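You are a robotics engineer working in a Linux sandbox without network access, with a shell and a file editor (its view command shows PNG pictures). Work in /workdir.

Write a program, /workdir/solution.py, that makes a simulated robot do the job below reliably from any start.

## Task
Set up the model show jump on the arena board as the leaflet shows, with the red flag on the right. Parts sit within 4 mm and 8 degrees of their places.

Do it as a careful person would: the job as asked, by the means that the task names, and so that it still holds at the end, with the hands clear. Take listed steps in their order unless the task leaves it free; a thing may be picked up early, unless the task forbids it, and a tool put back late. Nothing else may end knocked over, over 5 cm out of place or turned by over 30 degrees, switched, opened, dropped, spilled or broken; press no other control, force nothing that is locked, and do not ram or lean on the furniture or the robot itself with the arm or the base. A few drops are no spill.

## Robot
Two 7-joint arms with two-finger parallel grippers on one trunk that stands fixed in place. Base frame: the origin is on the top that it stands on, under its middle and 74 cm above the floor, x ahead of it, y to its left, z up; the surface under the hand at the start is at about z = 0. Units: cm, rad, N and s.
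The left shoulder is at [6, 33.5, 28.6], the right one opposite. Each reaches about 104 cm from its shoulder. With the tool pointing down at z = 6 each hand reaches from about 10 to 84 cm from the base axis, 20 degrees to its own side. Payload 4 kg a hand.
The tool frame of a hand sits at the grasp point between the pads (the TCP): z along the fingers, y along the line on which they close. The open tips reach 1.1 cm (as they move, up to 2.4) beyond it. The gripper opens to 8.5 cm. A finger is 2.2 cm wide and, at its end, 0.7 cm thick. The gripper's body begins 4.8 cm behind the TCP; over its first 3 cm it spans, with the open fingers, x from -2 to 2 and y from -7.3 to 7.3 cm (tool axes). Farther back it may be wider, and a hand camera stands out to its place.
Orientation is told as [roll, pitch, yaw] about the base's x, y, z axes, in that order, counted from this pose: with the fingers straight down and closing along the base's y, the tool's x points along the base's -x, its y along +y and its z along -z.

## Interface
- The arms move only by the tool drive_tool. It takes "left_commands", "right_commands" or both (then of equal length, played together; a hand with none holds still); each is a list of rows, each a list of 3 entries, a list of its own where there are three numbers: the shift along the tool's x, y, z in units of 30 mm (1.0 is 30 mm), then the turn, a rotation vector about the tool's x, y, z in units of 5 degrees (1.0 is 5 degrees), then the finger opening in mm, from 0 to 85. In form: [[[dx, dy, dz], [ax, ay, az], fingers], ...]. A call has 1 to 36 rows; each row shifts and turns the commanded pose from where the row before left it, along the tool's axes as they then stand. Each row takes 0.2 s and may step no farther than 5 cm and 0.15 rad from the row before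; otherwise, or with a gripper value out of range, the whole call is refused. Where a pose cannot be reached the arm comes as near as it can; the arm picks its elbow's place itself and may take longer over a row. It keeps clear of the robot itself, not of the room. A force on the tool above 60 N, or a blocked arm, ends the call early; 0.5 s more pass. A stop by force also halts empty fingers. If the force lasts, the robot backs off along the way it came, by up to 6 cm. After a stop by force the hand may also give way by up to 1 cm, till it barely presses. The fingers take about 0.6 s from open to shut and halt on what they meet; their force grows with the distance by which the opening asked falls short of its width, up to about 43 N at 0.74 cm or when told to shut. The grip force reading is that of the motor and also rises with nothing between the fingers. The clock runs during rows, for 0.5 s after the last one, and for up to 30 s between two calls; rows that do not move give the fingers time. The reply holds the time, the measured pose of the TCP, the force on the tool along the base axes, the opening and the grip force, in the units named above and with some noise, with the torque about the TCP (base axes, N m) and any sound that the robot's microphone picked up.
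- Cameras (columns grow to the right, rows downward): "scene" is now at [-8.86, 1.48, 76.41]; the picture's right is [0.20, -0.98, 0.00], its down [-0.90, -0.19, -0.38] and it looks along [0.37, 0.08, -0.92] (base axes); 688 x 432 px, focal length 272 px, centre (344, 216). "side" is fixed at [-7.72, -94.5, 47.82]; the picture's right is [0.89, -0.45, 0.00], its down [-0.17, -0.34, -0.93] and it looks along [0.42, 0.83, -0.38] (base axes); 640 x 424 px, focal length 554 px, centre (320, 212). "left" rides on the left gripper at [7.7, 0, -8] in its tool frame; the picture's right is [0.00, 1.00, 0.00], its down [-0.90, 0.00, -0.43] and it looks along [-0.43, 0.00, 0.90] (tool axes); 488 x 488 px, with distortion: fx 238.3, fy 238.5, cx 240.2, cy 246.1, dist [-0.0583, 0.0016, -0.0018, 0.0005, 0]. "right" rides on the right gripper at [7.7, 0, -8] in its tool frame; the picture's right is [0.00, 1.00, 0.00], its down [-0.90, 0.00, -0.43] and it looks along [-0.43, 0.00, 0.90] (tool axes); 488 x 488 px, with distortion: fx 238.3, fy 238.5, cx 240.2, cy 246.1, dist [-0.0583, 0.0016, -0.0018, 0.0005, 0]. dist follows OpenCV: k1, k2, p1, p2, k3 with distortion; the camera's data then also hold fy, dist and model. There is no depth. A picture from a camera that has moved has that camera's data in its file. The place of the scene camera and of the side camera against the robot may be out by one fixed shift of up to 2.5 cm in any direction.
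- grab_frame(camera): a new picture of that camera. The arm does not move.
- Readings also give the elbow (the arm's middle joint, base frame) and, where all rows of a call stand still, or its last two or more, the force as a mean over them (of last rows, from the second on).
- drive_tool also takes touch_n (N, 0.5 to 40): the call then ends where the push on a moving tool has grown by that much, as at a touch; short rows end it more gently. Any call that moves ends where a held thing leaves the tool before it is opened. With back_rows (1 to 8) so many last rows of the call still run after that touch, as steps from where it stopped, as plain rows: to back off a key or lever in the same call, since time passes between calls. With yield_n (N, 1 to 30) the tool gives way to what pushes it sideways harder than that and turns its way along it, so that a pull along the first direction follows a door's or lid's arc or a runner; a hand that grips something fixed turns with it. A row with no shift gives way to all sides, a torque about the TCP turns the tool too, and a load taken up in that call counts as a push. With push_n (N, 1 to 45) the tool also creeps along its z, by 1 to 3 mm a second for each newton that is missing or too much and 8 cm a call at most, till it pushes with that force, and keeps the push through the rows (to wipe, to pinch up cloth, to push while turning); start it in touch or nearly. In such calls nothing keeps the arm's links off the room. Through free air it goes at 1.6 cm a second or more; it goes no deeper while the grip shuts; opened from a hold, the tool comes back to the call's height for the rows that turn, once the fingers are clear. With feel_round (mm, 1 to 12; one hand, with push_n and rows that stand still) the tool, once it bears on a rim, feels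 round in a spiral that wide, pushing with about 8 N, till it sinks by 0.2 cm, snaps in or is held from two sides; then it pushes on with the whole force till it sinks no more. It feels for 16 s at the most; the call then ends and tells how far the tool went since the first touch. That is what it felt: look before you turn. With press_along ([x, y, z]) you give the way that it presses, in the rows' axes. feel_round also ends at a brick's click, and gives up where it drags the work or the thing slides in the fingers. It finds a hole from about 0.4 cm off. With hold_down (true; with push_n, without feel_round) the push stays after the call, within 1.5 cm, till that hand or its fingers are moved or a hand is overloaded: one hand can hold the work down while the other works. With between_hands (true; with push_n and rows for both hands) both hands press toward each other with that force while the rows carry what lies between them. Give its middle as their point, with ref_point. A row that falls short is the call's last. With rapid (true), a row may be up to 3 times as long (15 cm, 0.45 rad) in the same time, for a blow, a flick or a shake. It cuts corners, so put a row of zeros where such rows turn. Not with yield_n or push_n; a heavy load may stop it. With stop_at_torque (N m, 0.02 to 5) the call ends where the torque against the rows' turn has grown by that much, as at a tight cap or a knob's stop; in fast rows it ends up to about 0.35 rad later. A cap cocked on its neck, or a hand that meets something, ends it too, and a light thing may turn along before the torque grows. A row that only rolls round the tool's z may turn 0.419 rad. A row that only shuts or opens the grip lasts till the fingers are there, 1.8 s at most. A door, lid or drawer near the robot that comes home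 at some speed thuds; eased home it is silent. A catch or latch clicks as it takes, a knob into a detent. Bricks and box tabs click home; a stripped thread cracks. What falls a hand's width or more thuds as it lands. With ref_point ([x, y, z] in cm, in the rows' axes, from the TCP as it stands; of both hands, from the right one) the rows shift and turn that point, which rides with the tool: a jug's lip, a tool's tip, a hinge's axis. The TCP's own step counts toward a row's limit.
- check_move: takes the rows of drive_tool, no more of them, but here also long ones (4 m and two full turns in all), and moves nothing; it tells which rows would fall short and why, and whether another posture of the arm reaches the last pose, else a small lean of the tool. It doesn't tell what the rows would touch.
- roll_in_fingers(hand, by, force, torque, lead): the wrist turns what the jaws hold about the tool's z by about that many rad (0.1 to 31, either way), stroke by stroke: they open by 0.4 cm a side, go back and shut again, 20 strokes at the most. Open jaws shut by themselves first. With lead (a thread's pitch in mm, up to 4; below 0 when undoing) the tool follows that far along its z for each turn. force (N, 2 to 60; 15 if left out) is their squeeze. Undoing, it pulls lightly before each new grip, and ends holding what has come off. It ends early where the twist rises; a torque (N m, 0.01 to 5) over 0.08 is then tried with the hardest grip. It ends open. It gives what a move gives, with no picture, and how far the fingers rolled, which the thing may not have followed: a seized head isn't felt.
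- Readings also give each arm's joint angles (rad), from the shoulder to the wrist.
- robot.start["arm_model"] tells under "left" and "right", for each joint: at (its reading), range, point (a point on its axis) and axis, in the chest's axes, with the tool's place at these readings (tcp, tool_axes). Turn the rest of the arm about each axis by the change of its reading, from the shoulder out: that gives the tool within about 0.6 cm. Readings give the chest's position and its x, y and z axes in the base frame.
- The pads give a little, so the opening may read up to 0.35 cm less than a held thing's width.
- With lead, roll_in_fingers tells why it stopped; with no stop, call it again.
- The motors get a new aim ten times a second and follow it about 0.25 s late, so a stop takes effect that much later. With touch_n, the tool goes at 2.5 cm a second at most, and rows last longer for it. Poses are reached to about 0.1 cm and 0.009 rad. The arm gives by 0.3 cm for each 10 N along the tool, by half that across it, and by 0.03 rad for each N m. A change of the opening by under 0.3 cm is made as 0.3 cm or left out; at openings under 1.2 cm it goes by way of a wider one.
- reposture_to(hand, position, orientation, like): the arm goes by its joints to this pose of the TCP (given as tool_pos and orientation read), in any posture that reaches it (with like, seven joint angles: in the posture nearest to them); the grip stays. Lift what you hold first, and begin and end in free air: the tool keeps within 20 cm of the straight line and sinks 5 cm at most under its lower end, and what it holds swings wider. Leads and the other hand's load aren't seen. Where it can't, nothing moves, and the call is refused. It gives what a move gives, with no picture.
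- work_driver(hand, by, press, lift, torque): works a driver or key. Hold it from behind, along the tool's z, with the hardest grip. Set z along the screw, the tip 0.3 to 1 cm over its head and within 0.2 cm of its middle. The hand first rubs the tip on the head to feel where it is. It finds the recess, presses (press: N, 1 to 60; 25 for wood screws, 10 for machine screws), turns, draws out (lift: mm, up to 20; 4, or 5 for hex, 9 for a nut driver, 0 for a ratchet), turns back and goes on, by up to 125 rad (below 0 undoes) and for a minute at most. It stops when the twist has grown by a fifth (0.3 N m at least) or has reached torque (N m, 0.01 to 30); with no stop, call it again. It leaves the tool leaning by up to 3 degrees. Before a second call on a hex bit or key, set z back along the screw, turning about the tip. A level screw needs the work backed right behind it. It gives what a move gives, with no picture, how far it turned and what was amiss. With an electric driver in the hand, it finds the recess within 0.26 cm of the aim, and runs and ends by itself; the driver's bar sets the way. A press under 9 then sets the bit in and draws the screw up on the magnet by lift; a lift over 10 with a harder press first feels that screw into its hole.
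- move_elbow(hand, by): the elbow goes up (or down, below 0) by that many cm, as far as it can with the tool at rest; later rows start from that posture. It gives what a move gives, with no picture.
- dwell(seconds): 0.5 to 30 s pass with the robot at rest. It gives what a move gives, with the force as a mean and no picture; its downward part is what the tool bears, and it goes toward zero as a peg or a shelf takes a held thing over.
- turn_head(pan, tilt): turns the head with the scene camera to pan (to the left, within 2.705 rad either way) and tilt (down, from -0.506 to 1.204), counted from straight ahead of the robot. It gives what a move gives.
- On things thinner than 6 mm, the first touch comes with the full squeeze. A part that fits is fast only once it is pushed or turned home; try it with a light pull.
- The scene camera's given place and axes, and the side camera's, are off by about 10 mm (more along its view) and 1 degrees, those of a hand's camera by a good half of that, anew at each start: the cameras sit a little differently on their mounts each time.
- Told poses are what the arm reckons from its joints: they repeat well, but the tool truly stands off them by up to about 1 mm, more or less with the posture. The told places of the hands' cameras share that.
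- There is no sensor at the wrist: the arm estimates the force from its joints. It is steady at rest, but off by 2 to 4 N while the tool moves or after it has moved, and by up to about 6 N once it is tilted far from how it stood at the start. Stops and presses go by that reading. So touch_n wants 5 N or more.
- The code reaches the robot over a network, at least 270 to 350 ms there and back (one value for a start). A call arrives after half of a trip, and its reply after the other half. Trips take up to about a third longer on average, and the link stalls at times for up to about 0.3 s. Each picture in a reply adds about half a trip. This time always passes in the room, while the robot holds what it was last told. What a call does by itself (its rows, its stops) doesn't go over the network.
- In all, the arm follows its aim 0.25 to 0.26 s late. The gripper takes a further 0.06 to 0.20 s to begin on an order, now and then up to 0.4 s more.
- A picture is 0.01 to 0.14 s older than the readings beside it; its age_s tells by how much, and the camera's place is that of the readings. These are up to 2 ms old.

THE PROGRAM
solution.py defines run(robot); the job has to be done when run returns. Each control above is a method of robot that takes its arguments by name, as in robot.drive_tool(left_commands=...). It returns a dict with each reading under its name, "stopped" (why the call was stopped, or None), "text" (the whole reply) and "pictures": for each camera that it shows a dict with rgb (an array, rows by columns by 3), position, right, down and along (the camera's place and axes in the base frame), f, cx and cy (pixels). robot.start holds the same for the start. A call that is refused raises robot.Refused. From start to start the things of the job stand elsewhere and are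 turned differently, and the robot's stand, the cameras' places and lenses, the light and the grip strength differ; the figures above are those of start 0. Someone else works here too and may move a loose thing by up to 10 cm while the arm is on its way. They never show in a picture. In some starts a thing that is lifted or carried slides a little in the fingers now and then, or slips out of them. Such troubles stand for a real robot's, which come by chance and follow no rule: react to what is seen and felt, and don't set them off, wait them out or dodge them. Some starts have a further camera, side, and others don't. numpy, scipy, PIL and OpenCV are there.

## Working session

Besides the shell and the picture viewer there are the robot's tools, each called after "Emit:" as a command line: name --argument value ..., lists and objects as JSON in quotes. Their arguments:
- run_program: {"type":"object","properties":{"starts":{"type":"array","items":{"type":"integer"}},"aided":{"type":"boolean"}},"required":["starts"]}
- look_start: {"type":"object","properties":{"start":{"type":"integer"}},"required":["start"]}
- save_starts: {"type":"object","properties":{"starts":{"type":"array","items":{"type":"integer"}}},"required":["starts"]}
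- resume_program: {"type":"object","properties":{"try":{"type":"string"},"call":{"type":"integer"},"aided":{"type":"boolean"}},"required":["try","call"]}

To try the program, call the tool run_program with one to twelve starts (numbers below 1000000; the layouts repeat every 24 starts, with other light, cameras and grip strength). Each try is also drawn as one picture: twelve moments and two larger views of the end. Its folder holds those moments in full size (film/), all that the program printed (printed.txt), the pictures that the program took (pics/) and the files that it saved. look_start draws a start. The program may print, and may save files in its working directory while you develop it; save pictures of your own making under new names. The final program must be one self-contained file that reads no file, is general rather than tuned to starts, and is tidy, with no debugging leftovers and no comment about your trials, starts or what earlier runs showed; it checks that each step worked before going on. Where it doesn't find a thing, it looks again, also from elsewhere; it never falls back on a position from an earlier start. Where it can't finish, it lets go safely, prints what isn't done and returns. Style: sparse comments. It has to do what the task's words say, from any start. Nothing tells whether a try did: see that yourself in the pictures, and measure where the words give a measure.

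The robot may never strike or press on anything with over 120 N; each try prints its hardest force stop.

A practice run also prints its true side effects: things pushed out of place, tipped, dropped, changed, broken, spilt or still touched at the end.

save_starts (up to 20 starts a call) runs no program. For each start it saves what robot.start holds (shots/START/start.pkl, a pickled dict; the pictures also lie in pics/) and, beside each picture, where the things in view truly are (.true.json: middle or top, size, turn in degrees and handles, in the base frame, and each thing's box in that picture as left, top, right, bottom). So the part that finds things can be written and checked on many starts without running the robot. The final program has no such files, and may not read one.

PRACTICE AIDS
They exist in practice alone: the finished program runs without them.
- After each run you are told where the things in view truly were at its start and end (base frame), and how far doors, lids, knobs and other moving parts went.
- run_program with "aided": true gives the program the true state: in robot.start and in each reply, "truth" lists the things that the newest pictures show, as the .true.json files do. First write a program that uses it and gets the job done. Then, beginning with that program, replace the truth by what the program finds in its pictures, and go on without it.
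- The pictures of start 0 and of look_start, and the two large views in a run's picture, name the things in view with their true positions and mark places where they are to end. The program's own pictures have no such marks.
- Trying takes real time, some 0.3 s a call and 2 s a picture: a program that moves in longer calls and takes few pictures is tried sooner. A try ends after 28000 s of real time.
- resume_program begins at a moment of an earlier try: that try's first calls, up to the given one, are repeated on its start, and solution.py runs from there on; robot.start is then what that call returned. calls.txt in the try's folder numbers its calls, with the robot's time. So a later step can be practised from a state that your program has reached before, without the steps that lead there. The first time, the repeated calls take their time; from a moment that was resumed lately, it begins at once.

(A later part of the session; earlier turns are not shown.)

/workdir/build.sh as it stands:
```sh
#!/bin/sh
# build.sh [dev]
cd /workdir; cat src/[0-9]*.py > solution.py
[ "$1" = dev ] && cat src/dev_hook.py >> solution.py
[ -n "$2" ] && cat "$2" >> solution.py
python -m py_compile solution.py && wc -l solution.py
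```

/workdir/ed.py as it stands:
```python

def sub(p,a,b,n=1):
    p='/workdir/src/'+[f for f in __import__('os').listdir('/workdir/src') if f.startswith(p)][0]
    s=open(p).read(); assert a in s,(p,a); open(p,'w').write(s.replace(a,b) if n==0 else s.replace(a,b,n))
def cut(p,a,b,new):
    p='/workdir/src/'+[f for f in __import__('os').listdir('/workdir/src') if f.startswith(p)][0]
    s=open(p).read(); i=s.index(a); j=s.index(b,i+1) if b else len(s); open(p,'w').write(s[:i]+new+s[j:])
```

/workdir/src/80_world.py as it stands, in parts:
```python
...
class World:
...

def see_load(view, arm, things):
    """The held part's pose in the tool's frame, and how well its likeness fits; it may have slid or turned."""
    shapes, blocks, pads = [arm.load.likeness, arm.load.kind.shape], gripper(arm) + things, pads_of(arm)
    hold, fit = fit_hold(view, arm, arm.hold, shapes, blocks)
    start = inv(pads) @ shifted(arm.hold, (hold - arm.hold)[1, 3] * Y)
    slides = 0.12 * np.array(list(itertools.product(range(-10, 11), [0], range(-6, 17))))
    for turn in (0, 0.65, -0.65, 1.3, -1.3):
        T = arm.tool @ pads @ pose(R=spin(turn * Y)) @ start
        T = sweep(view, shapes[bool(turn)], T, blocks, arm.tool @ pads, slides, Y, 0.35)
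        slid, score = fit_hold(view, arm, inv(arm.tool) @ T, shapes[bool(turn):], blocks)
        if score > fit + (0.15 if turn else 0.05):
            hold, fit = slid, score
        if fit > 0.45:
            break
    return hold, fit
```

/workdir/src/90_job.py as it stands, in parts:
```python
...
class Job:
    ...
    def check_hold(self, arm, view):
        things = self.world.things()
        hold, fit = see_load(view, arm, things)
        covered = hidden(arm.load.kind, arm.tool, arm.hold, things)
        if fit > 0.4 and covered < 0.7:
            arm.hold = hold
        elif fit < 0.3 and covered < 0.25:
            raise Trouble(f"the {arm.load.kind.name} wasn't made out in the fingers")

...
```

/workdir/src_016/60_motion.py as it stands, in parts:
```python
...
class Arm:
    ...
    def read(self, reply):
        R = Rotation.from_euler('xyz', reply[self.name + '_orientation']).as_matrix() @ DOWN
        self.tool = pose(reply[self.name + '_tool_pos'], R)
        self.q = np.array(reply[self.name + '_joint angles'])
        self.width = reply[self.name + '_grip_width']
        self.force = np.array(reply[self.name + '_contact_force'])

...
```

```bash
cd /workdir && cp src_016/80_world.py /tmp/old80.py && python - <<'E'
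from ed import *
s=open('/tmp/old80.py').read()
cut('80',"def see_load(",None,s[s.index("def see_load("):])
E
cat src/dev_hook.py | head -80; for d in runs/018_* runs/021_*; do echo -n "$d: "; grep see_load $d/log.txt | sed 's/.*score \([0-9.]*\).*/\1/' | sort -n | head -14 | tr '\n' ' '; echo; done
```

```text
# ---- development only: records every picture with the program's state, and logs the calls
import pickle, sys, time, traceback
np.set_printoptions(precision=3, suppress=True, linewidth=200)
LOG, SNAP = open('log.txt', 'w'), open('snaps.pkl', 'wb')
STATE = SimpleNamespace(job=None, clock=0.0, calls=0, pics=0, reply=None)
MAX_CLOCK = 1700
def note(*a):
    print('%d/%.0fs' % (STATE.calls, STATE.clock), *a, file=LOG, flush=True)
def brief(T):
    return '%s y%.1f t%.1f' % (T[:3, 3].round(2), np.degrees(heading(T)), np.degrees(np.arccos(min(1, abs(T[2, 2])))))
def snapshot(job):
    w = job.world
    return dict(board=w.board, house=w.house, leaflet=w.leaflet, stands=[(s.c, s.R, s.h) for s in w.stands], unseen=w.unseen,
                loose=[(t.kind.name, t.T, t.error, t.doubt) for t in w.loose], leads=[t.lead for t in w.loose], rough=[t.rough for t in w.loose], filled=[s.name for s in w.slots if s.filled],
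                fallen=[k.name for k in w.fallen], scene_mount=job.scene_mount, margin=job.margin, busy=job.busy and job.busy.name,
                arms={a.name: dict(tool=a.tool, aim=a.aim, q=a.q, width=a.width, opening=a.opening, mount=a.mount, hold=a.hold,
                                   load=a.load and a.load.kind.name) for a in job.arms})
class Recorder:
    def __init__(s, robot):
        s.robot, s.start, s.Refused = robot, robot.start, robot.Refused
    def __getattr__(s, name):
        def call(**kw):
            try:
                r = getattr(s.robot, name)(**kw)
            except s.Refused as e:
                note(name, 'REFUSED', e); raise
            if r.get('clock', 0) > MAX_CLOCK: raise SystemExit('dev cap')
            STATE.calls += 1; STATE.clock = r.get('clock', STATE.clock)
            where = [f.name for f in traceback.extract_stack()[-9:-1] if f.name not in ('call', 'drive', 'look', 'wrapped', 'run', 'build', 'plain_run')]
            if name == 'grab_frame':
                pic = dict(r['pictures'][kw['camera']]); pic['rgb'] = cv2.imencode('.png', pic['rgb'])[1]
                pickle.dump(dict(snapshot(STATE.job), where=where, cam=kw['camera'], pic=pic, truth=r.get('truth'), call=STATE.calls), SNAP); SNAP.flush()
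                note('PIC', STATE.pics, kw['camera'], '>'.join(where[-3:])); STATE.pics += 1
            elif name != 'turn_head':
                h = kw.get('hand') or ('left' if 'left_commands' in kw else 'right')
                T = pose(r[h + '_tool_pos'], Rotation.from_euler('xyz', r[h + '_orientation']).as_matrix() @ DOWN)
                a = STATE.job.arms[h == 'right']
                extra = r['text'] if 'feel_round' in kw or (r['stopped'] and 'as much as was asked' not in r['stopped']) or 'short' in r['text'] or 'sound' in r['text'] else ''
                note('   ', name[:5], h[0], '>'.join(where[-2:]), len(kw.get(h + '_commands', [])), brief(T), 'err', (T - a.aim)[:3, 3].round(2), '%.2f' % np.degrees(angle(T, a.aim)),
                     'w', r[h + '_grip_width'], 'F', r[h + '_contact_force'], 'q', np.round(r[h + '_joint angles'], 1), 'TOUCH' if r['stopped'] else '', ' | '.join(l for l in extra.split('\n') if not l.startswith(('left_', 'right_', 'chest', 'head', 'clock')))[:700])
            return r
        return call
def logged(owner, name, tell):
    f = owner[name] if isinstance(owner, dict) else getattr(owner, name)
    def wrapped(*a, **k):
        t = time.process_time(); r = f(*a, **k)
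        note(name, tell(r, *a), '(%.1fs)' % (time.process_time() - t)); return r
    owner.__setitem__(name, wrapped) if isinstance(owner, dict) else setattr(owner, name, wrapped)
logged(Job, 'drag_clear', lambda r, j, t: (r, t.kind.name, brief(t.T)))
logged(Job, 'choose', lambda p, *a: p and (p.thing.kind.name, brief(p.thing.T), p.arm.name, 'w', p.grasp.width, brief(p.grasp.tool), getattr(p.goal, 'name', 'STAGE'), 'cost %.1f' % p.cost))
logged(World, 'observe', lambda r, w, v: ('lack', [k.name for k in w.lacking()], [(t.kind.name, brief(t.T), float(round(t.error, 2)), 'DOUBT' if t.doubt else float(round(t.lead, 2))) for t in w.loose if t.view is v or t.doubt]))
logged(World, 'see_board', lambda T, *a: None if T is None else brief(T))
logged(World, 'see_slot', lambda r, w, v, b, s: (s.name, r))
logged(Job, 'standing_off', lambda r, *a: 'above %.2f beside %.2f' % r)
logged(Job, 'sight_slot', lambda T, j, p: (brief(T), 'off', (place(p.arm.tool @ p.arm.hold, (0, 0, 0)) - place(T @ p.arm.hold, (0, 0, 0))).round(2).tolist()))
logged(globals(), 'see_load', lambda r, v, arm, *a: ('score %.2f' % r[1], 'moved', (r[0] - arm.hold)[:3, 3].round(2).tolist(), np.degrees(rotvec(r[0][:3, :3] @ arm.hold[:3, :3].T)).round(1).tolist()))
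logged(globals(), 'fit_mount', lambda r, *a: (r[0][:3, 3], np.degrees(rotvec(r[0][:3, :3])), brief(r[1])))
logged(globals(), 'find_board', lambda T, *a: None if T is None else brief(T))
logged(globals(), 'triangulate', lambda r, views, k, *a: (k.name, brief(r[0]), 'up %.2f' % r[0][2, 2], np.round(r[1].astype(float), 2).tolist(), 'lead %.2f' % r[2]))
logged(globals(), 'likeness', lambda r, *a: len(r.points))
plain_fit_hold = fit_hold
def fit_hold(view, arm, hold, shapes, blocks):
    r = plain_fit_hold(view, arm, hold, shapes, blocks)
    if len(shapes) == 1: note('grip fit %.2f' % r[1], 'moved', (r[0] - hold)[:3, 3].round(2), np.degrees(rotvec(r[0][:3, :3] @ hold[:3, :3].T)).round(1))
    return r
plain_init, plain_run, plain_print = Job.__init__, run, print
def init(self, robot):
    STATE.job = self; plain_init(self, robot)
Job.__init__ = init
def print(*a, **k):
    if not k: plain_print('%d/%.0fs' % (STATE.calls, STATE.clock), *a, file=LOG, flush=True)
    plain_print(*a, **k)
def run(robot):
    t = time.time()
    pickle.dump({k: v for k, v in robot.start.items() if k != 'pictures'}, SNAP)
    plain_run(Recorder(robot))
    print('sim %.0f s, real %.0f s, %d pictures' % (STATE.clock, time.time() - t, STATE.pics))
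runs/018_start26: 0.56 0.56 0.57 0.59 0.60 0.61 0.62 0.62 0.62 0.62 0.63 0.64 0.65 0.65 
runs/018_start36: 0.00 0.52 0.56 0.60 0.60 0.60 0.61 0.62 0.64 0.65 0.65 0.66 0.66 0.66 
runs/018_start39: 0.50 0.51 0.54 0.59 0.62 0.62 0.64 0.67 0.67 0.68 0.68 0.68 0.69 0.69 
runs/018_start47: 0.00 0.38 0.50 0.50 0.52 0.54 0.56 0.57 0.58 0.59 0.59 0.62 0.64 0.64 
runs/021_start1: 0.43 0.46 0.49 0.52 0.55 0.56 0.58 0.58 0.61 0.61 0.62 0.63 0.64 0.65 
runs/021_start13: 0.56 0.58 0.58 0.59 0.60 0.60 0.60 0.61 0.61 0.62 0.62 0.63 0.63 0.63 
runs/021_start14: 0.59 0.60 0.60 0.63 0.65 0.66 0.66 0.66 0.68 0.68 0.68 0.71 0.71 0.71 
runs/021_start18: 0.55 0.57 0.59 0.61 0.62 0.63 0.66 0.67 0.68 0.68 0.69 0.70 0.70 0.71 
runs/021_start19: 0.30 0.33 0.34 0.34 0.35 0.36 0.36 0.37 0.37 0.37 0.39 0.40 0.43 0.44 
runs/021_start9: 0.51 0.53 0.56 0.56 0.57 0.58 0.59 0.59 0.63 0.63 0.65 0.65 0.66 0.67 
```

```bash
cd /workdir && export OMP_NUM_THREADS=1 && python - <<'E'
from ed import *
sub('90',"""        if fit > 0.4 and covered < 0.7:
            arm.hold = hold
        elif fit < 0.3 and covered < 0.25:""","""        if fit > 0.42 and covered < 0.7:
            arm.hold = hold
        elif fit < 0.38 and covered < 0.25:""")
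E
grep -B3 -A3 "score 0.38\|score 0.00" runs/018_start47/log.txt | grep -v "drive" | cut -c1-170
./build.sh dev src/dev_drop.py; sh fk.sh 2>&1 | tail -26
```

```text
85/225s standing_off above 0.51 beside 0.06 (0.0s)
87/243s PIC 31 left <module>>fit_in>sight_slot
87/243s see_load ('score 0.00', 'moved', [0.0, 0.0, 0.0], [0.0, 0.0, 0.0]) (0.0s)
87/243s Trying again: the planter wasn't made out in the fingers.
89/248s     repos l travel>reposture 0 [14.46 20.44 31.76] y-70.9 t29.1 err [-0.05  0.06 -0.04] 0.06 w 6.01 F [1.8, 1.3, 1.3] q [ 0.5 -0.  -0.8  2.   0.2  1.7 -0.1]  
--
240/602s sight_slot ('[43.24 21.66 10.57] y-51.5 t0.1', 'off', [0.05, -0.06, 5.54]) (0.3s)
242/609s PIC 84 left <module>>fit_in>sight_slot
242/609s see_load ('score 0.38', 'moved', [-0.0, 0.01, -0.02], [-0.0, -0.2, -0.0]) (0.1s)
242/609s Trying again: the cup wasn't made out in the fingers.
2457 solution.py
0 done sim 511 cpu 7 room 0.13 rest [  1. -59.] wall:l0 plan:r0* plan:r0* stan:l0* stan:l0 stan:l0 stan:l0 cup:l0 cup:r0* cup:r0 cup:r12 pole:r0 pole:r0 flag:r0 flag:r0
1 done sim 434 cpu 7 room 0.12 rest [  1. -59.] wall:r0 plan:r0 plan:r0 stan:l0 stan:l0 stan:l0 stan:l0 cup:l0 cup:l0* cup:l0 cup:l12 pole:l0 pole:l0 flag:l0 flag:l0
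2 done sim 504 cpu 17 room 0.11 rest [ 30. -24.] wall:l0 plan:r0 plan:r12 stan:l0 stan:l45(c3.3) stan:l0 stan:l12 cup:l0* cup:l0 cup:l12* cup>STAGE:l24(c6.3)[8s] cup:l37 pole:l0 pole:l0 flag:l0 flag:l12
3 done sim 461 cpu 8 room 0.12 rest [  1. -59.] wall:l0 plan:l0 plan:r0 stan:l0* stan:l12 stan:l0 stan:l24 cup:l0 cup:l0 cup:r0 cup:r37 pole:l12 pole:l0 flag:l0 flag:l12*
4 done sim 460 cpu 8 room 0.10 rest [  1. -59.] wall:l12 plan:r0 plan:r0 stan:l0 stan:l0 stan:l0 stan:l0 cup:l0* cup:l0 cup:l0 cup:l24(c3.7)* pole:l0 pole:l0* flag:l0 flag:l0
5 done sim 471 cpu 10 room 0.12 rest [  1. -59.] wall:l0 plan:l0 plan:l12 stan:l0 stan:l0 stan:l0 stan:l0 cup:l0 cup:l0 cup:l12 cup:l0 pole:l24 pole:l12 flag:r0* flag>STAGE:r37(c5.1) flag:l0
6 done sim 498 cpu 8 room 0.10 rest [  1. -59.] wall:l0 plan:l0 plan:r24* stan:l0 stan:l0 stan:l0 stan:l0 cup:l0 cup:l0* cup:r0 cup:r12 pole:l12 pole:l12 flag:r0* flag:r12
7 done sim 483 cpu 10 room 0.11 rest [  1. -59.] wall:l0 plan:r0 plan:r24 stan:l0 stan:l0 stan:l0 stan:l0 cup:l0 cup:r0 cup:r0 cup:r12 pole:l24(c3.1) pole:l12 flag:l0 flag:l0
8 done sim 465 cpu 7 room 0.10 rest [  1. -59.] wall:r0 plan:r0 plan:r0 stan:l0* stan:l0 stan:l0 stan:l0 cup:l0 cup:r0 cup:r0 cup:r0 pole:l12 pole:l12 flag:r0* flag:l0*
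9 done sim 449 cpu 7 room 0.10 rest [  1. -59.] wall:r0 plan:r0 plan:l0 stan:l0 stan:l0 stan:l0 stan:l0 cup:r0 cup:r0 cup:l12 cup:r37(c3.1) pole:r0 pole:r0 flag:r12 flag:r0
10 done sim 451 cpu 7 room 0.10 rest [  1. -59.] wall:l0 plan:r0* plan:r0 stan:l0 stan:l0 stan:l0 stan:l0 cup:l0* cup:l0 cup:l0 cup:l12 pole:l0 pole:l0 flag:l0 flag:l0*
11 done sim 469 cpu 7 room 0.11 rest [  1. -59.] wall:l0 plan:l0 plan:l0 stan:l0 stan:l0 stan:l0 stan:l0* cup:l0 cup:l0 cup:l0 cup:r0* pole:r24(c3.1) pole:l12* flag:l0 flag:r0
12 done sim 483 cpu 12 room 0.13 rest [  1. -59.] wall:l24 plan:l0* plan:l24 stan:l0* stan:l0 stan:l0 stan:l0 cup:l0* cup:r0* cup:r0 cup:r0 pole:l12 pole:l0 flag:r0 flag:r0
13 done sim 441 cpu 10 room 0.11 rest [  1. -59.] wall:r24 plan:r12 plan:r12 stan:r0 stan:r0 stan:r0 stan:r0 cup:r0 cup:r0 cup:r24 cup:r37(c3.7)* pole:r0 pole:r0 flag:r0 flag:r0
14 done sim 494 cpu 15 room 0.10 rest [  1. -59.] wall:l12 plan:l0 plan>STAGE:r24(c4.3)[6s] plan:l0 stan:l0 stan:l0 stan:l0 stan:l12 cup:l0* cup:l0 cup:l12 cup:l12(c4.0)* pole:l12 pole:l12 flag:l0* flag:l0
15 done sim 467 cpu 14 room 0.11 rest [ 30. -24.] flag>STAGE:r37(c3.3) wall:l0 plan:l12 plan:r0* stan:l0 stan:l0 stan:l0 stan:l0 cup:l0 cup:l0 cup:r0* cup:r12 pole:l0 pole:l0 flag:l0 flag:l37(c4.1)
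16 done sim 508 cpu 15 room 0.11 rest [  1. -59.] wall:r12 plan:r0 plan:l0 stan:l0 stan:l0 stan:l0 stan:l0 cup:l0 cup:l0 cup:r0 cup:r0 pole:r12 pole:l12 flag:r0* flag>STAGE:r45(c6.8) flag:l0*
17 done sim 416 cpu 8 room 0.11 rest [  1. -59.] wall:l0 plan:l0 plan:l12(c3.0) stan:l0 stan:l0 stan:l0 stan:l0 cup:l0* cup:l0 cup:l0 cup:l0 pole:l12 pole:l0* flag:l0 flag:l0
18 done sim 511 cpu 25 room 0.09 rest [  1. -59.] wall:l0 plan:r0 plan:r0 stan:l0 stan:l37(c4.9)* stan:l0 stan:l24 cup:l0 cup:l0 cup:r0* cup>STAGE:r12(c4.7)[16s] cup:r24 pole:l12* pole:l0 flag:l0 flag:l24*
19 done sim 479 cpu 8 room 0.10 rest [  1. -59.] wall:r0 plan:r0 plan:r12 stan:l0 stan:l12 stan:l0* stan:l24* cup:l0* cup:l0 cup:l12 cup:l37 pole:l0* pole:l0* flag:r12* flag:r0
20 done sim 458 cpu 16 room 0.10 rest [  1. -59.] wall:r0 plan:r0 plan:r0 stan:l0 stan:l12 stan:l0 stan:l12 cup:l0 cup:l0 cup:l12 cup>STAGE:l0(c4.1)[8s] cup:l24 pole:l0 pole:l12 flag:l12 flag:l0
21 done sim 536 cpu 8 room 0.11 rest [  1. -59.] wall:l0 plan:l0 plan:r0 stan:l0 stan:l0* stan:l0* stan:l0 cup:l0* cup:r0* cup:r0 cup:l12 pole:r12 pole:r12 flag:r0 flag:r0
22 done sim 470 cpu 10 room 0.11 rest [  1. -59.] wall:l12 plan:r0 plan:r0 stan:l0 stan:l12 stan:l0 stan:l0 cup:l0 cup:l0 cup:l12 cup:r0 pole:l12 pole:l12 flag:r0 flag:l12
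23 done sim 456 cpu 10 room 0.13 rest [ 30. -24.] wall:l0* plan:l0 plan:r24(c3.2)* stan:l0 stan:l0 stan:l0 stan:l12* cup:l0 cup:l0 cup:l0 cup:l24 pole:l0 pole:l0 flag:l0 flag:l12*
```

```bash
cd /workdir && diff -r src_016 src; wc -l solution.py; tail -22 solution.py | head -8; ls runs | tail -8
```

```text
diff -r src_016/80_world.py src/80_world.py
110a111,116
>     def grounded(self, kind, T, eye):
>         """A pose slid along its sight line onto the bench or the board, if it nearly rests there."""
>         middle = place(T, kind.middle)
>         off = min((level - lowest(kind.solid.at(T)) for level in self.levels(middle)), key=abs)
>         return T if kind.levels or abs(off) > 0.35 else shifted(T, (middle - eye) * off / (middle - eye)[2])
> 
174a181
>             T = self.grounded(kind, T, view.eye)
188c195
<                     thing.T, thing.error, thing.view = T, error * (whole / clear) ** 0.5, view
---
>                     thing.T, thing.error, thing.view = self.grounded(kind, T, view.eye), error * (whole / clear) ** 0.5, view
diff -r src_016/90_job.py src/90_job.py
450c450,451
<         self.world.loose.append(Thing(arm.load.kind, T, 0.5, rough=T[2, 2] < 0.9))
---
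>         kind = arm.load.kind
>         self.world.loose.append(Thing(kind, shifted(T, -lowest(kind.solid.at(T)) * Z), 0.5, rough=T[2, 2] < 0.9))
458c459
<         if fit > 0.4 and covered < 0.7:
---
>         if fit > 0.42 and covered < 0.7:
460c461
<         elif fit < 0.3 and covered < 0.25:
---
>         elif fit < 0.38 and covered < 0.25:
2457 solution.py


# ---- development only: lets parts fall on the way, to practise picking them up again
MAX_CLOCK = 3200
DROP = SimpleNamespace(rng=np.random.default_rng(int(time.time())), done={}, p=1.0, each=1, most=12,
                       kinds=['wall', 'red pole', 'blue pole', 'red flag', 'white flag'])
plain_call = Arm.call
def call(self, control, may_stop=False, **kw):
020_start3
020_start5
021_start1
021_start13
021_start14
021_start18
021_start19
021_start9
```

Emit:
run_program --starts '[3,6]' --aided true

```text
start 3: the program ran to its end; ended at 1522 s after 515 calls; force stops 0; side effects: none; picture: runs/022_start3/film.png
truly, at the start (base frame, cm): arena board middle [26.4, 14.3, 0.9], turned -13.0 degrees; short standard middle [37.0, 46.0, 6.6], turned -92.0 degrees; jump cup middle [26.9, -5.0, 0.8], turned 139.0 degrees; short standard middle [36.5, 34.8, 6.6], turned -92.0 degrees; jump cup middle [56.1, -17.0, 0.8], turned -92.0 degrees; red striped pole middle [24.1, 48.2, 1.8], turned -81.0 degrees; tall standard middle [37.2, 51.6, 8.6], turned -92.0 degrees; jump cup middle [17.9, -5.9, 0.8], turned 121.0 degrees; tall standard middle [36.8, 40.4, 8.6], turned -92.0 degrees; jump cup middle [12.7, -25.5, 0.8], turned 118.0 degrees; blue striped pole middle [29.1, 49.1, 1.8], turned -81.0 degrees; brick wall middle [26.6, -18.6, 2.5], turned 110.0 degrees; flower planter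 middle [38.8, -34.6, 1.6], turned 159.0 degrees; white flag middle [55.5, -7.5, 3.0], turned -74.0 degrees; flower planter middle [39.4, -5.5, 1.6], turned -5.0 degrees; red flag middle [48.5, -11.1, 3.0], turned -55.0 degrees
truly, at the end (base frame, cm): arena board middle [26.4, 14.3, 0.9], turned -13.0 degrees; short standard middle [13.2, 17.3, 6.7], turned -102.0 degrees; jump cup middle [38.5, 11.7, 8.9], turned 167.0 degrees; short standard middle [39.6, 11.4, 6.7], turned -102.0 degrees; jump cup middle [14.2, 17.0, 8.9], turned -15.0 degrees; red striped pole middle [26.4, 14.3, 9.1], turned 168.0 degrees; tall standard middle [14.6, 23.3, 8.7], turned -13.0 degrees; jump cup middle [15.6, 23.1, 11.9], turned -13.0 degrees; tall standard middle [40.9, 17.5, 8.7], turned 77.0 degrees; jump cup middle [39.9, 17.7, 11.9], turned 168.0 degrees; blue striped pole middle [27.7, 20.4, 12.1], turned 167.0 degrees; brick wall middle [26.4, 14.3, 3.8], turned 168.0 degrees; flower planter middle [20.3, 10.1, 2.9], turned -13.0 degrees; white flag middle [13.6, 23.5, 18.4], turned 168.0 degrees; flower planter middle [30.1, 7.9, 2.9], turned -13.0 degrees; red flag middle [41.9, 17.2, 18.4], turned -12.0 degrees
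Trying again: the wall slipped out of the fingers.
Trying again: the cup slipped out of the fingers.
Trying again: the red pole slipped out of the fingers.
Trying again: the blue pole slipped out of the fingers.
Trying again: the red flag slipped out of the fingers.
Trying again: the white flag slipped out of the fingers.
The jump is set up.
sim 1522 s, real 1391 s, 176 pictures

start 6: the program ran to its end; ended at 1613 s after 512 calls; force stops 0; side effects: none; picture: runs/022_start6/film.png
truly, at the start (base frame, cm): arena board middle [30.2, 12.9, 0.9], turned -82.0 degrees; short standard middle [36.6, 50.0, 6.6], turned -95.0 degrees; jump cup middle [38.1, -18.9, 0.8], turned -140.0 degrees; short standard middle [35.6, 38.8, 6.6], turned -95.0 degrees; jump cup middle [35.0, -30.4, 0.8], turned 146.0 degrees; red striped pole middle [20.4, 48.8, 1.8], turned -98.0 degrees; tall standard middle [37.1, 55.5, 8.6], turned -95.0 degrees; jump cup middle [32.1, -39.8, 0.8], turned 18.0 degrees; tall standard middle [36.1, 44.4, 8.6], turned -95.0 degrees; jump cup middle [29.1, -12.9, 0.8], turned 158.0 degrees; blue striped pole middle [25.4, 48.1, 1.8], turned -98.0 degrees; brick wall middle [24.2, -30.4, 2.5], turned -94.0 degrees; flower planter middle [10.7, 2.9, 1.6], turned -95.0 degrees; white flag middle [44.9, -23.6, 3.0], turned -165.0 degrees; flower planter middle [13.2, -11.9, 1.6], turned 79.0 degrees; red flag middle [47.2, -32.2, 3.0], turned -164.0 degrees
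truly, at the end (base frame, cm): arena board middle [30.2, 12.9, 0.9], turned -82.0 degrees; short standard middle [28.4, 26.3, 6.7], turned 99.0 degrees; jump cup middle [38.0, 1.4, 11.9], turned 98.0 degrees; short standard middle [32.0, -0.5, 6.7], turned -82.0 degrees; jump cup middle [34.7, 26.1, 11.9], turned -82.0 degrees; red striped pole middle [30.2, 12.9, 9.1], turned 98.0 degrees; tall standard middle [38.2, 0.4, 8.7], turned -82.0 degrees; jump cup middle [28.5, 25.2, 8.9], turned -82.0 degrees; tall standard middle [34.5, 27.1, 8.7], turned -82.0 degrees; jump cup middle [31.9, 0.6, 8.9], turned 98.0 degrees; blue striped pole middle [36.3, 13.7, 12.1], turned 98.0 degrees; brick wall middle [30.2, 12.9, 3.8], turned 98.0 degrees; flower planter middle [24.1, 17.1, 2.9], turned -82.0 degrees; white flag middle [34.4, 28.1, 18.4], turned 98.0 degrees; flower planter middle [25.4, 7.2, 2.9], turned 98.0 degrees; red flag middle [38.3, -0.6, 18.4], turned -82.0 degrees
Trying again: the wall slipped out of the fingers.
Trying again: the fingers missed the wall.
Trying again: the fingers missed the wall.
Trying again: the red pole slipped out of the fingers.
Trying again: the blue pole slipped out of the fingers.
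Trying again: the red flag slipped out of the fingers.
Trying again: the white flag slipped out of the fingers.
The jump is set up.
sim 1613 s, real 1599 s, 173 pictures
```

```bash
cd /workdir && grep -n "DROP\|Trying" runs/022_start6/log.txt | cut -c1-120; awk '/DROP wall/{f=1} f{print; n++} n>135{exit}' runs/022_start6/log.txt | grep -v "repos\|travel>\|PIC\|>travel\|see_slot\|see_board" | cut -c1-260
```

```text
70:41/134s DROP wall row 4 of 31
72:42/137s Trying again: the wall slipped out of the fingers.
95:58/241s Trying again: the fingers missed the wall.
119:74/373s Trying again: the fingers missed the wall.
583:329/1089s DROP red pole row 16 of 25
585:330/1096s Trying again: the red pole slipped out of the fingers.
666:371/1219s DROP blue pole row 7 of 23
668:372/1223s Trying again: the blue pole slipped out of the fingers.
762:421/1362s DROP red flag row 8 of 15
764:422/1367s Trying again: the red flag slipped out of the fingers.
839:458/1454s DROP white flag row 5 of 22
841:459/1458s Trying again: the white flag slipped out of the fingers.
41/134s DROP wall row 4 of 31
42/137s Trying again: the wall slipped out of the fingers.
44/140s observe ('lack', [], [('cup', '[ 30.05 -13.25   0.  ] y158.8 t0.0', 0.17, 1.0), ('planter', '[ 13.08 -11.92   0.  ] y79.9 t0.1', 0.24, 1.0), ('red flag', '[ 48.22 -31.87   0.  ] y-163.0 t0.0', 0.25, 0.86), ('white flag', '[ 45.85 -23.23   0.  ] y-163.8
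50/162s triangulate ('wall', '[ 31.6  -26.32   1.22] y82.2 t90.0', 'up 0.00', [0.79, 0.81, 0.86], 'lead 0.68') (2.0s)
50/162s choose ('wall', '[ 31.6  -26.32   1.22] y82.2 t90.0', 'left', 'w', 5.0, '[ 34.18 -25.89   2.58] y-97.8 t37.0', 'STAGE', 'cost 8.0') (48.0s)
52/198s observe ('lack', [], [('red flag', '[ 48.13 -31.82   0.  ] y-163.5 t0.0', 0.16, 1.0), ('white flag', '[ 45.81 -23.22   0.  ] y-164.0 t0.0', 0.12, 1.0), ('cup', '[ 31.1  -40.08   0.  ] y18.4 t0.0', 0.18, 0.73), ('cup', '[ 43.   -31.99   0.02] y157.6 t0.
52/198s choose ('wall', '[ 31.53 -26.3    1.1 ] y82.2 t90.0', 'left', 'w', 5.0, '[ 34.11 -25.87   2.58] y-97.8 t37.0', 'STAGE', 'cost 7.1') (40.1s)
53/230s     drive l <module>>take 3 [ 34.81 -20.76   9.39] y-97.7 t37.2 err [0.01 0.05 0.02] 0.21 w 6.53 F [2.4, 2.5, 0.0] q [ 0.5  0.8 -0.5  1.8 -0.5  0.2  1.4]  
54/235s     drive l take>move 19 [ 34.06 -25.84   2.54] y-97.7 t37.2 err [-0.05  0.03 -0.04] 0.21 w 6.53 F [2.1, 2.3, -1.3] q [ 0.6  1.  -0.5  1.6 -0.5  0.1  1.4]  
55/237s     drive l take>set_fingers 3 [ 34.15 -25.83   2.55] y-97.6 t37.2 err [ 0.05  0.03 -0.02] 0.24 w 5.0 F [2.4, 3.2, -1.2] q [ 0.6  1.  -0.5  1.6 -0.5  0.1  1.4]  
56/237s grip fit 0.06 moved [-0.    0.02  0.01] [ 0.  0. -0.]
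57/239s     drive l take>set_fingers 3 [ 34.14 -25.84   2.55] y-97.6 t37.2 err [ 0.03  0.01 -0.01] 0.17 w 6.53 F [2.1, 2.6, -1.5] q [ 0.6  1.  -0.5  1.6 -0.5  0.1  1.4]  
58/241s     drive l take>move 3 [ 34.77 -20.83   9.41] y-97.4 t36.9 err [-0.03 -0.02  0.04] 0.39 w 6.53 F [3.2, 1.2, 0.2] q [ 0.5  0.8 -0.5  1.7 -0.5  0.2  1.4]  
58/241s Trying again: the fingers missed the wall.
58/241s choose ('wall', '[ 31.53 -26.3    1.1 ] y82.2 t90.0', 'left', 'w', 5.0, '[ 34.66 -21.91   2.58] y-97.8 t37.0', 'STAGE', 'cost 8.1') (48.8s)
60/274s observe ('lack', ['cup'], [('red flag', '[ 48.1  -31.83   0.  ] y-163.2 t0.0', 0.18, 1.0), ('white flag', '[ 45.8  -23.25   0.  ] y-164.4 t0.0', 0.12, 1.0), ('cup', '[ 31.07 -40.12   0.  ] y18.5 t0.0', 0.22, 1.0), ('cup', '[ 43.73 -19.36   1.09] y-15.1
66/295s triangulate ('wall', '[ 32.48 -19.05   1.17] y-96.9 t90.0', 'up 0.00', [0.69, 0.74, 0.55], 'lead 0.81') (2.1s)
66/295s choose ('wall', '[ 32.48 -19.05   1.17] y-96.9 t90.0', 'left', 'w', 5.0, '[ 35.05 -18.58   2.58] y83.1 t37.0', 'STAGE', 'cost 8.9') (44.1s)
68/329s observe ('lack', ['cup'], [('cup', '[ 30.01 -13.27   0.  ] y159.3 t0.0', 0.14, 1.0), ('cup', '[ 43.73 -19.36   1.09] y-15.1 t89.7', 0.18, 'DOUBT'), ('wall', '[ 32.47 -18.92   1.11] y-96.9 t90.0', 0.2, 0.94)]) (2.3s)
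68/329s choose ('wall', '[ 32.47 -18.92   1.11] y-96.9 t90.0', 'left', 'w', 5.0, '[ 35.04 -18.46   2.58] y83.0 t37.0', 'STAGE', 'cost 8.0') (42.0s)
69/361s     drive l <module>>take 3 [ 35.67 -13.34   9.39] y82.8 t37.0 err [0.02 0.04 0.02] 0.30 w 6.53 F [2.7, 1.2, 0.4] q [ 0.8  0.7  0.2  1.9 -1.4  0.7 -0.9]  
70/366s     drive l take>move 19 [ 35.02 -18.52   2.55] y82.8 t37.1 err [-0.02 -0.06 -0.03] 0.25 w 6.53 F [1.1, 2.5, -0.7] q [ 0.9  0.9  0.1  1.8 -1.6  0.6 -0.8]  
71/368s     drive l take>set_fingers 3 [ 34.99 -18.47   2.5 ] y83.3 t37.0 err [-0.04  0.   -0.07] 0.30 w 5.0 F [1.9, 2.1, -0.5] q [ 0.9  0.9  0.1  1.8 -1.6  0.6 -0.8]  
72/368s grip fit 0.28 moved [ 0.01 -0.02 -0.  ] [ 0.  -0.1  0. ]
73/371s     drive l take>set_fingers 3 [ 34.98 -18.47   2.5 ] y83.3 t37.0 err [-0.04  0.   -0.05] 0.21 w 6.53 F [2.6, 3.6, 0.1] q [ 0.9  0.9  0.1  1.8 -1.6  0.6 -0.8]  
74/373s     drive l take>move 3 [ 35.58 -13.47   9.28] y82.8 t37.1 err [-0.07 -0.09 -0.09] 0.27 w 6.53 F [2.2, 2.4, -0.4] q [ 0.8  0.7  0.2  1.9 -1.4  0.6 -0.9]  
74/373s Trying again: the fingers missed the wall.
74/373s choose ('wall', '[ 32.47 -18.92   1.11] y-96.9 t90.0', 'left', 'w', 5.0, '[ 35.04 -18.46   2.58] y-97.0 t37.0', 'STAGE', 'cost 9.1') (46.2s)
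76/410s observe ('lack', [], [('red flag', '[ 48.15 -31.87   0.  ] y-163.5 t0.0', 0.21, 1.0), ('white flag', '[ 45.83 -23.26   0.  ] y-165.1 t0.0', 0.14, 1.0), ('cup', '[ 31.09 -40.17   0.  ] y18.5 t0.0', 0.26, 1.0), ('cup', '[ 43.01 -32.06   0.  ] y157.8 t0.1
76/410s choose ('wall', '[ 32.43 -19.04   1.11] y-96.8 t90.0', 'left', 'w', 5.0, '[ 35.   -18.56   2.58] y-96.8 t37.0', 'STAGE', 'cost 8.0') (38.0s)
77/442s     drive l <module>>take 3 [ 35.55 -13.47   9.34] y-96.9 t36.8 err [-0.05  0.01 -0.03] 0.24 w 6.53 F [3.0, 3.2, -0.3] q [ 0.4  0.7 -0.4  1.9 -1.   0.3  2. ]  
78/448s     drive l take>move 19 [ 35.04 -18.5    2.52] y-96.9 t36.8 err [ 0.04  0.06 -0.06] 0.27 w 6.53 F [3.3, 2.4, -0.1] q [ 0.5  1.  -0.6  1.8 -1.1  0.1  2. ]  
79/450s     drive l take>set_fingers 3 [ 35.05 -18.51   2.53] y-96.9 t36.9 err [ 0.04  0.03 -0.03] 0.08 w 5.0 F [2.2, 1.2, -0.9] q [ 0.5  1.  -0.5  1.8 -1.1  0.1  2. ]  
80/450s grip fit 0.61 moved [-0.06  0.03  0.07] [ 0.  -0.3 -0.1]
80/450s likeness 239 (0.1s)
81/453s     drive l <module>>take 8 [ 35.24 -16.16   7.75] y-96.8 t36.7 err [-0.07 -0.02  0.  ] 0.21 w 5.0 F [2.6, 3.1, -2.2] q [ 0.5  0.8 -0.4  1.9 -1.1  0.3  1.9]  
83/461s see_load ('score 0.85', 'moved', [0.17, 0.05, 0.05], [0.0, 0.3, 0.0]) (0.5s)
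84/467s     drive l put_down>lower 22 [ 40.98 -40.99   9.85] y134.8 t53.2 err [-0.    0.03  0.68] 0.22 w 5.0 F [2.5, 2.6, -0.1] q [1.6 1.1 0.6 1.3 0.5 0.  1.9] TOUCH 
85/468s     drive l let_go>move 1 [ 40.98 -40.96   9.87] y134.7 t53.2 err [ 0.    0.03 -0.03] 0.17 w 5.0 F [2.5, 2.8, -1.8] q [1.6 1.1 0.6 1.3 0.5 0.  1.9]  
86/470s     drive l let_go>set_fingers 3 [ 40.93 -41.02   9.89] y134.8 t53.2 err [-0.05 -0.04 -0.  ] 0.07 w 5.8 F [2.2, 1.9, -0.8] q [1.6 1.1 0.6 1.3 0.5 0.  1.9]  
87/472s     drive l put_down>let_go 7 [ 36.11 -36.16  14.99] y134.7 t53.2 err [-0.04  0.03  0.  ] 0.16 w 5.8 F [3.3, 1.8, -2.1] q [ 1.7  0.9  0.7  1.6  0.5 -0.   1.9]  
88/472s observe ('lack', [], [('red flag', '[ 48.11 -31.83   0.  ] y-163.9 t0.0', 0.23, 1.0), ('cup', '[ 31.04 -40.07   0.  ] y18.3 t0.0', 0.12, 1.0), ('cup', '[ 42.95 -32.02   0.03] y157.1 t0.7', 0.14, 1.0), ('wall', '[ 44.28 -40.99   9.01] y159.6 t89.7', 0.2
96/501s triangulate ('wall', '[ 43.84 -40.39   9.  ] y-98.4 t89.9', 'up 0.00', [0.61, 0.53, 0.69], 'lead 0.63') (1.9s)
96/501s choose ('wall', '[ 43.84 -40.39   9.  ] y-98.4 t89.9', 'right', 'w', 2.2, '[ 40.68 -43.29  16.2 ] y42.7 t37.0', 'the wall', 'cost 3.3') (0.3s)
98/507s observe ('lack', ['cup'], [('red flag', '[ 48.12 -31.84   0.  ] y-163.8 t0.0', 0.21, 1.0), ('cup', '[ 44.68 -18.84   1.1 ] y47.3 t89.8', 0.12, 'DOUBT'), ('wall', '[ 43.82 -40.18   9.  ] y-106.0 t89.9', 0.13, 1.0)]) (3.4s)
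98/507s choose ('wall', '[ 43.82 -40.18   9.  ] y-106.0 t89.9', 'right', 'w', 2.2, '[ 40.79 -43.21  16.2 ] y45.1 t37.0', 'the wall', 'cost 2.5') (0.3s)
99/513s     drive r <module>>take 3 [ 37.18 -46.8   22.95] y44.9 t36.8 err [ 0.01  0.02 -0.04] 0.29 w 3.73 F [-1.6, 0.3, 1.6] q [-1.1  0.2 -0.1  2.1 -0.7  1.1  2.2]  
100/518s     drive r take>move 19 [ 40.78 -43.1   16.14] y44.9 t36.9 err [-0.01  0.11 -0.06] 0.28 w 3.73 F [-0.2, -0.9, 3.3] q [-1.   0.4 -0.2  2.2 -0.9  0.8  2.3]  
101/520s     drive r take>set_fingers 3 [ 40.78 -43.12  16.16] y44.9 t36.9 err [-0.01  0.06 -0.02] 0.15 w 2.2 F [-0.2, -0.9, 3.3] q [-1.   0.4 -0.2  2.2 -0.9  0.8  2.3]  
102/520s grip fit 0.85 moved [ 0.02  0.04 -0.03] [0.  0.1 0. ]
102/520s likeness 162 (0.0s)
103/523s     drive r <module>>take 8 [ 39.05 -44.9   21.41] y44.9 t36.8 err [-0.03 -0.04  0.04] 0.19 w 2.2 F [-1.1, -0.3, 0.0] q [-1.   0.3 -0.1  2.1 -0.8  1.   2.2]  
105/530s see_load ('score 0.69', 'moved', [0.03, -0.02, -0.08], [-0.0, 0.1, 0.0]) (0.2s)
105/530s sight_slot ('[31.12  5.95  5.54] y-82.0 t53.2', 'off', [-0.04, -0.28, 3.4]) (0.3s)
106/533s     drive r fit_in>poise 5 [31.1   5.99  6.88] y-81.9 t53.4 err [-0.02  0.04 -0.06] 0.23 w 2.2 F [-0.9, -1.6, 2.2] q [ 0.2  0.9 -0.4  2.3 -1.9  0.7  0.1]  
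107/533s see_load ('score 0.69', 'moved', [-0.0, 0.03, -0.01], [0.0, -0.0, -0.0]) (0.2s)
107/533s sight_slot ('[31.15  6.    5.53] y-82.2 t53.3', 'off', [-0.07, -0.0, 1.37]) (0.3s)
108/538s     drive r fit_in>lower 17 [31.17  5.92  5.55] y-82.2 t53.4 err [ 0.01 -0.05  0.66] 0.33 w 2.2 F [-1.4, -1.7, 2.0] q [ 0.2  0.9 -0.3  2.3 -2.   0.7  0.2] TOUCH 
109/538s see_load ('score 0.67', 'moved', [-0.0, -0.03, 0.03], [-0.0, -0.1, 0.0]) (0.2s)
109/538s sight_slot ('[31.13  5.97  5.58] y-82.1 t53.1', 'off', [0.07, -0.03, 0.01]) (0.3s)
109/538s standing_off above 0.05 beside 0.08 (0.0s)
110/540s     drive r let_go>move 1 [31.16  5.93  5.6 ] y-82.3 t53.2 err [-0.01  0.01  0.  ] 0.09 w 2.2 F [-1.3, -1.0, 1.0] q [ 0.2  0.9 -0.3  2.3 -2.   0.7  0.2]  
111/542s     drive r let_go>set_fingers 3 [31.15  5.95  5.61] y-82.3 t53.2 err [-0.02  0.03  0.01] 0.18 w 3.0 F [-1.1, -1.1, 2.0] q [ 0.2  0.9 -0.3  2.3 -2.   0.7  0.2]  
112/544s     drive r fit_in>let_go 7 [32.03 -0.85 10.7 ] y-82.3 t53.2 err [-0.   -0.03  0.  ] 0.12 w 3.0 F [-2.0, 0.3, 2.0] q [-0.   0.7 -0.4  2.3 -1.6  0.7 -0.1]  
113/544s choose ('planter', '[ 13.08 -11.92   0.  ] y79.9 t0.1', 'left', 'w', 6.0, '[ 13.08 -11.92   2.69] y169.9 t0.0', 'the right planter', 'cost 0.8') (0.2s)
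117/562s observe ('lack', ['cup'], [('planter', '[10.76  3.03  0.  ] y-94.2 t0.1', 0.22, 1.0), ('planter', '[ 13.28 -11.92   0.  ] y79.4 t0.1', 0.11, 1.0), ('cup', '[ 44.68 -18.84   1.1 ] y47.3 t89.8', 0.12, 'DOUBT')]) (0.8s)
117/562s choose ('planter', '[ 13.28 -11.92   0.  ] y79.4 t0.1', 'left', 'w', 6.0, '[ 13.28 -11.92   2.69] y169.4 t0.0', 'the right planter', 'cost -0.5') (0.2s)
118/565s     drive l <module>>take 3 [ 13.29 -11.84  11.36] y169.4 t0.2 err [0.01 0.08 0.17] 0.20 w 7.53 F [2.2, -0.3, -1.0] q [ 1.1  0.6 -0.5  1.7  0.4  0.9  1.6]  
119/570s     drive l take>move 20 [ 13.31 -11.86   2.75] y169.4 t0.2 err [0.03 0.06 0.06] 0.20 w 7.53 F [1.4, -0.3, -1.5] q [ 1.1  0.8 -0.4  1.8  0.5  0.6  1.5]  
120/572s     drive l take>set_fingers 3 [ 13.31 -11.95   2.72] y169.4 t0.2 err [ 0.02 -0.05  0.02] 0.14 w 6.0 F [1.3, 0.1, -0.3] q [ 1.1  0.8 -0.4  1.8  0.5  0.6  1.5]  
121/572s grip fit 0.53 moved [-0.04  0.02 -0.02] [ 0.  -0.1 -0. ]
121/572s likeness 243 (0.0s)
122/575s     drive l <module>>take 8 [ 13.32 -11.95   8.76] y169.5 t0.2 err [ 0.02 -0.03  0.05] 0.15 w 6.0 F [1.9, 0.0, -0.2] q [ 1.1  0.7 -0.5  1.8  0.4  0.8  1.6]  
124/579s see_load ('score 0.70', 'moved', [-0.05, -0.01, -0.05], [0.0, -0.3, -0.0]) (0.2s)
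124/579s sight_slot ('[25.44  7.24  3.94] y-172.2 t0.4', 'off', [-0.06, 0.01, 3.48]) (0.4s)
125/582s     drive l fit_in>poise 5 [25.43  7.24  5.32] y-172.1 t0.3 err [-0.01 -0.   -0.02] 0.25 w 6.0 F [2.4, -0.1, 0.2] q [ 0.7  0.5 -0.3  2.2  0.4  0.4  1.7]  
126/582s see_load ('score 0.71', 'moved', [0.02, -0.01, 0.02], [0.0, 0.2, -0.0]) (0.2s)
```

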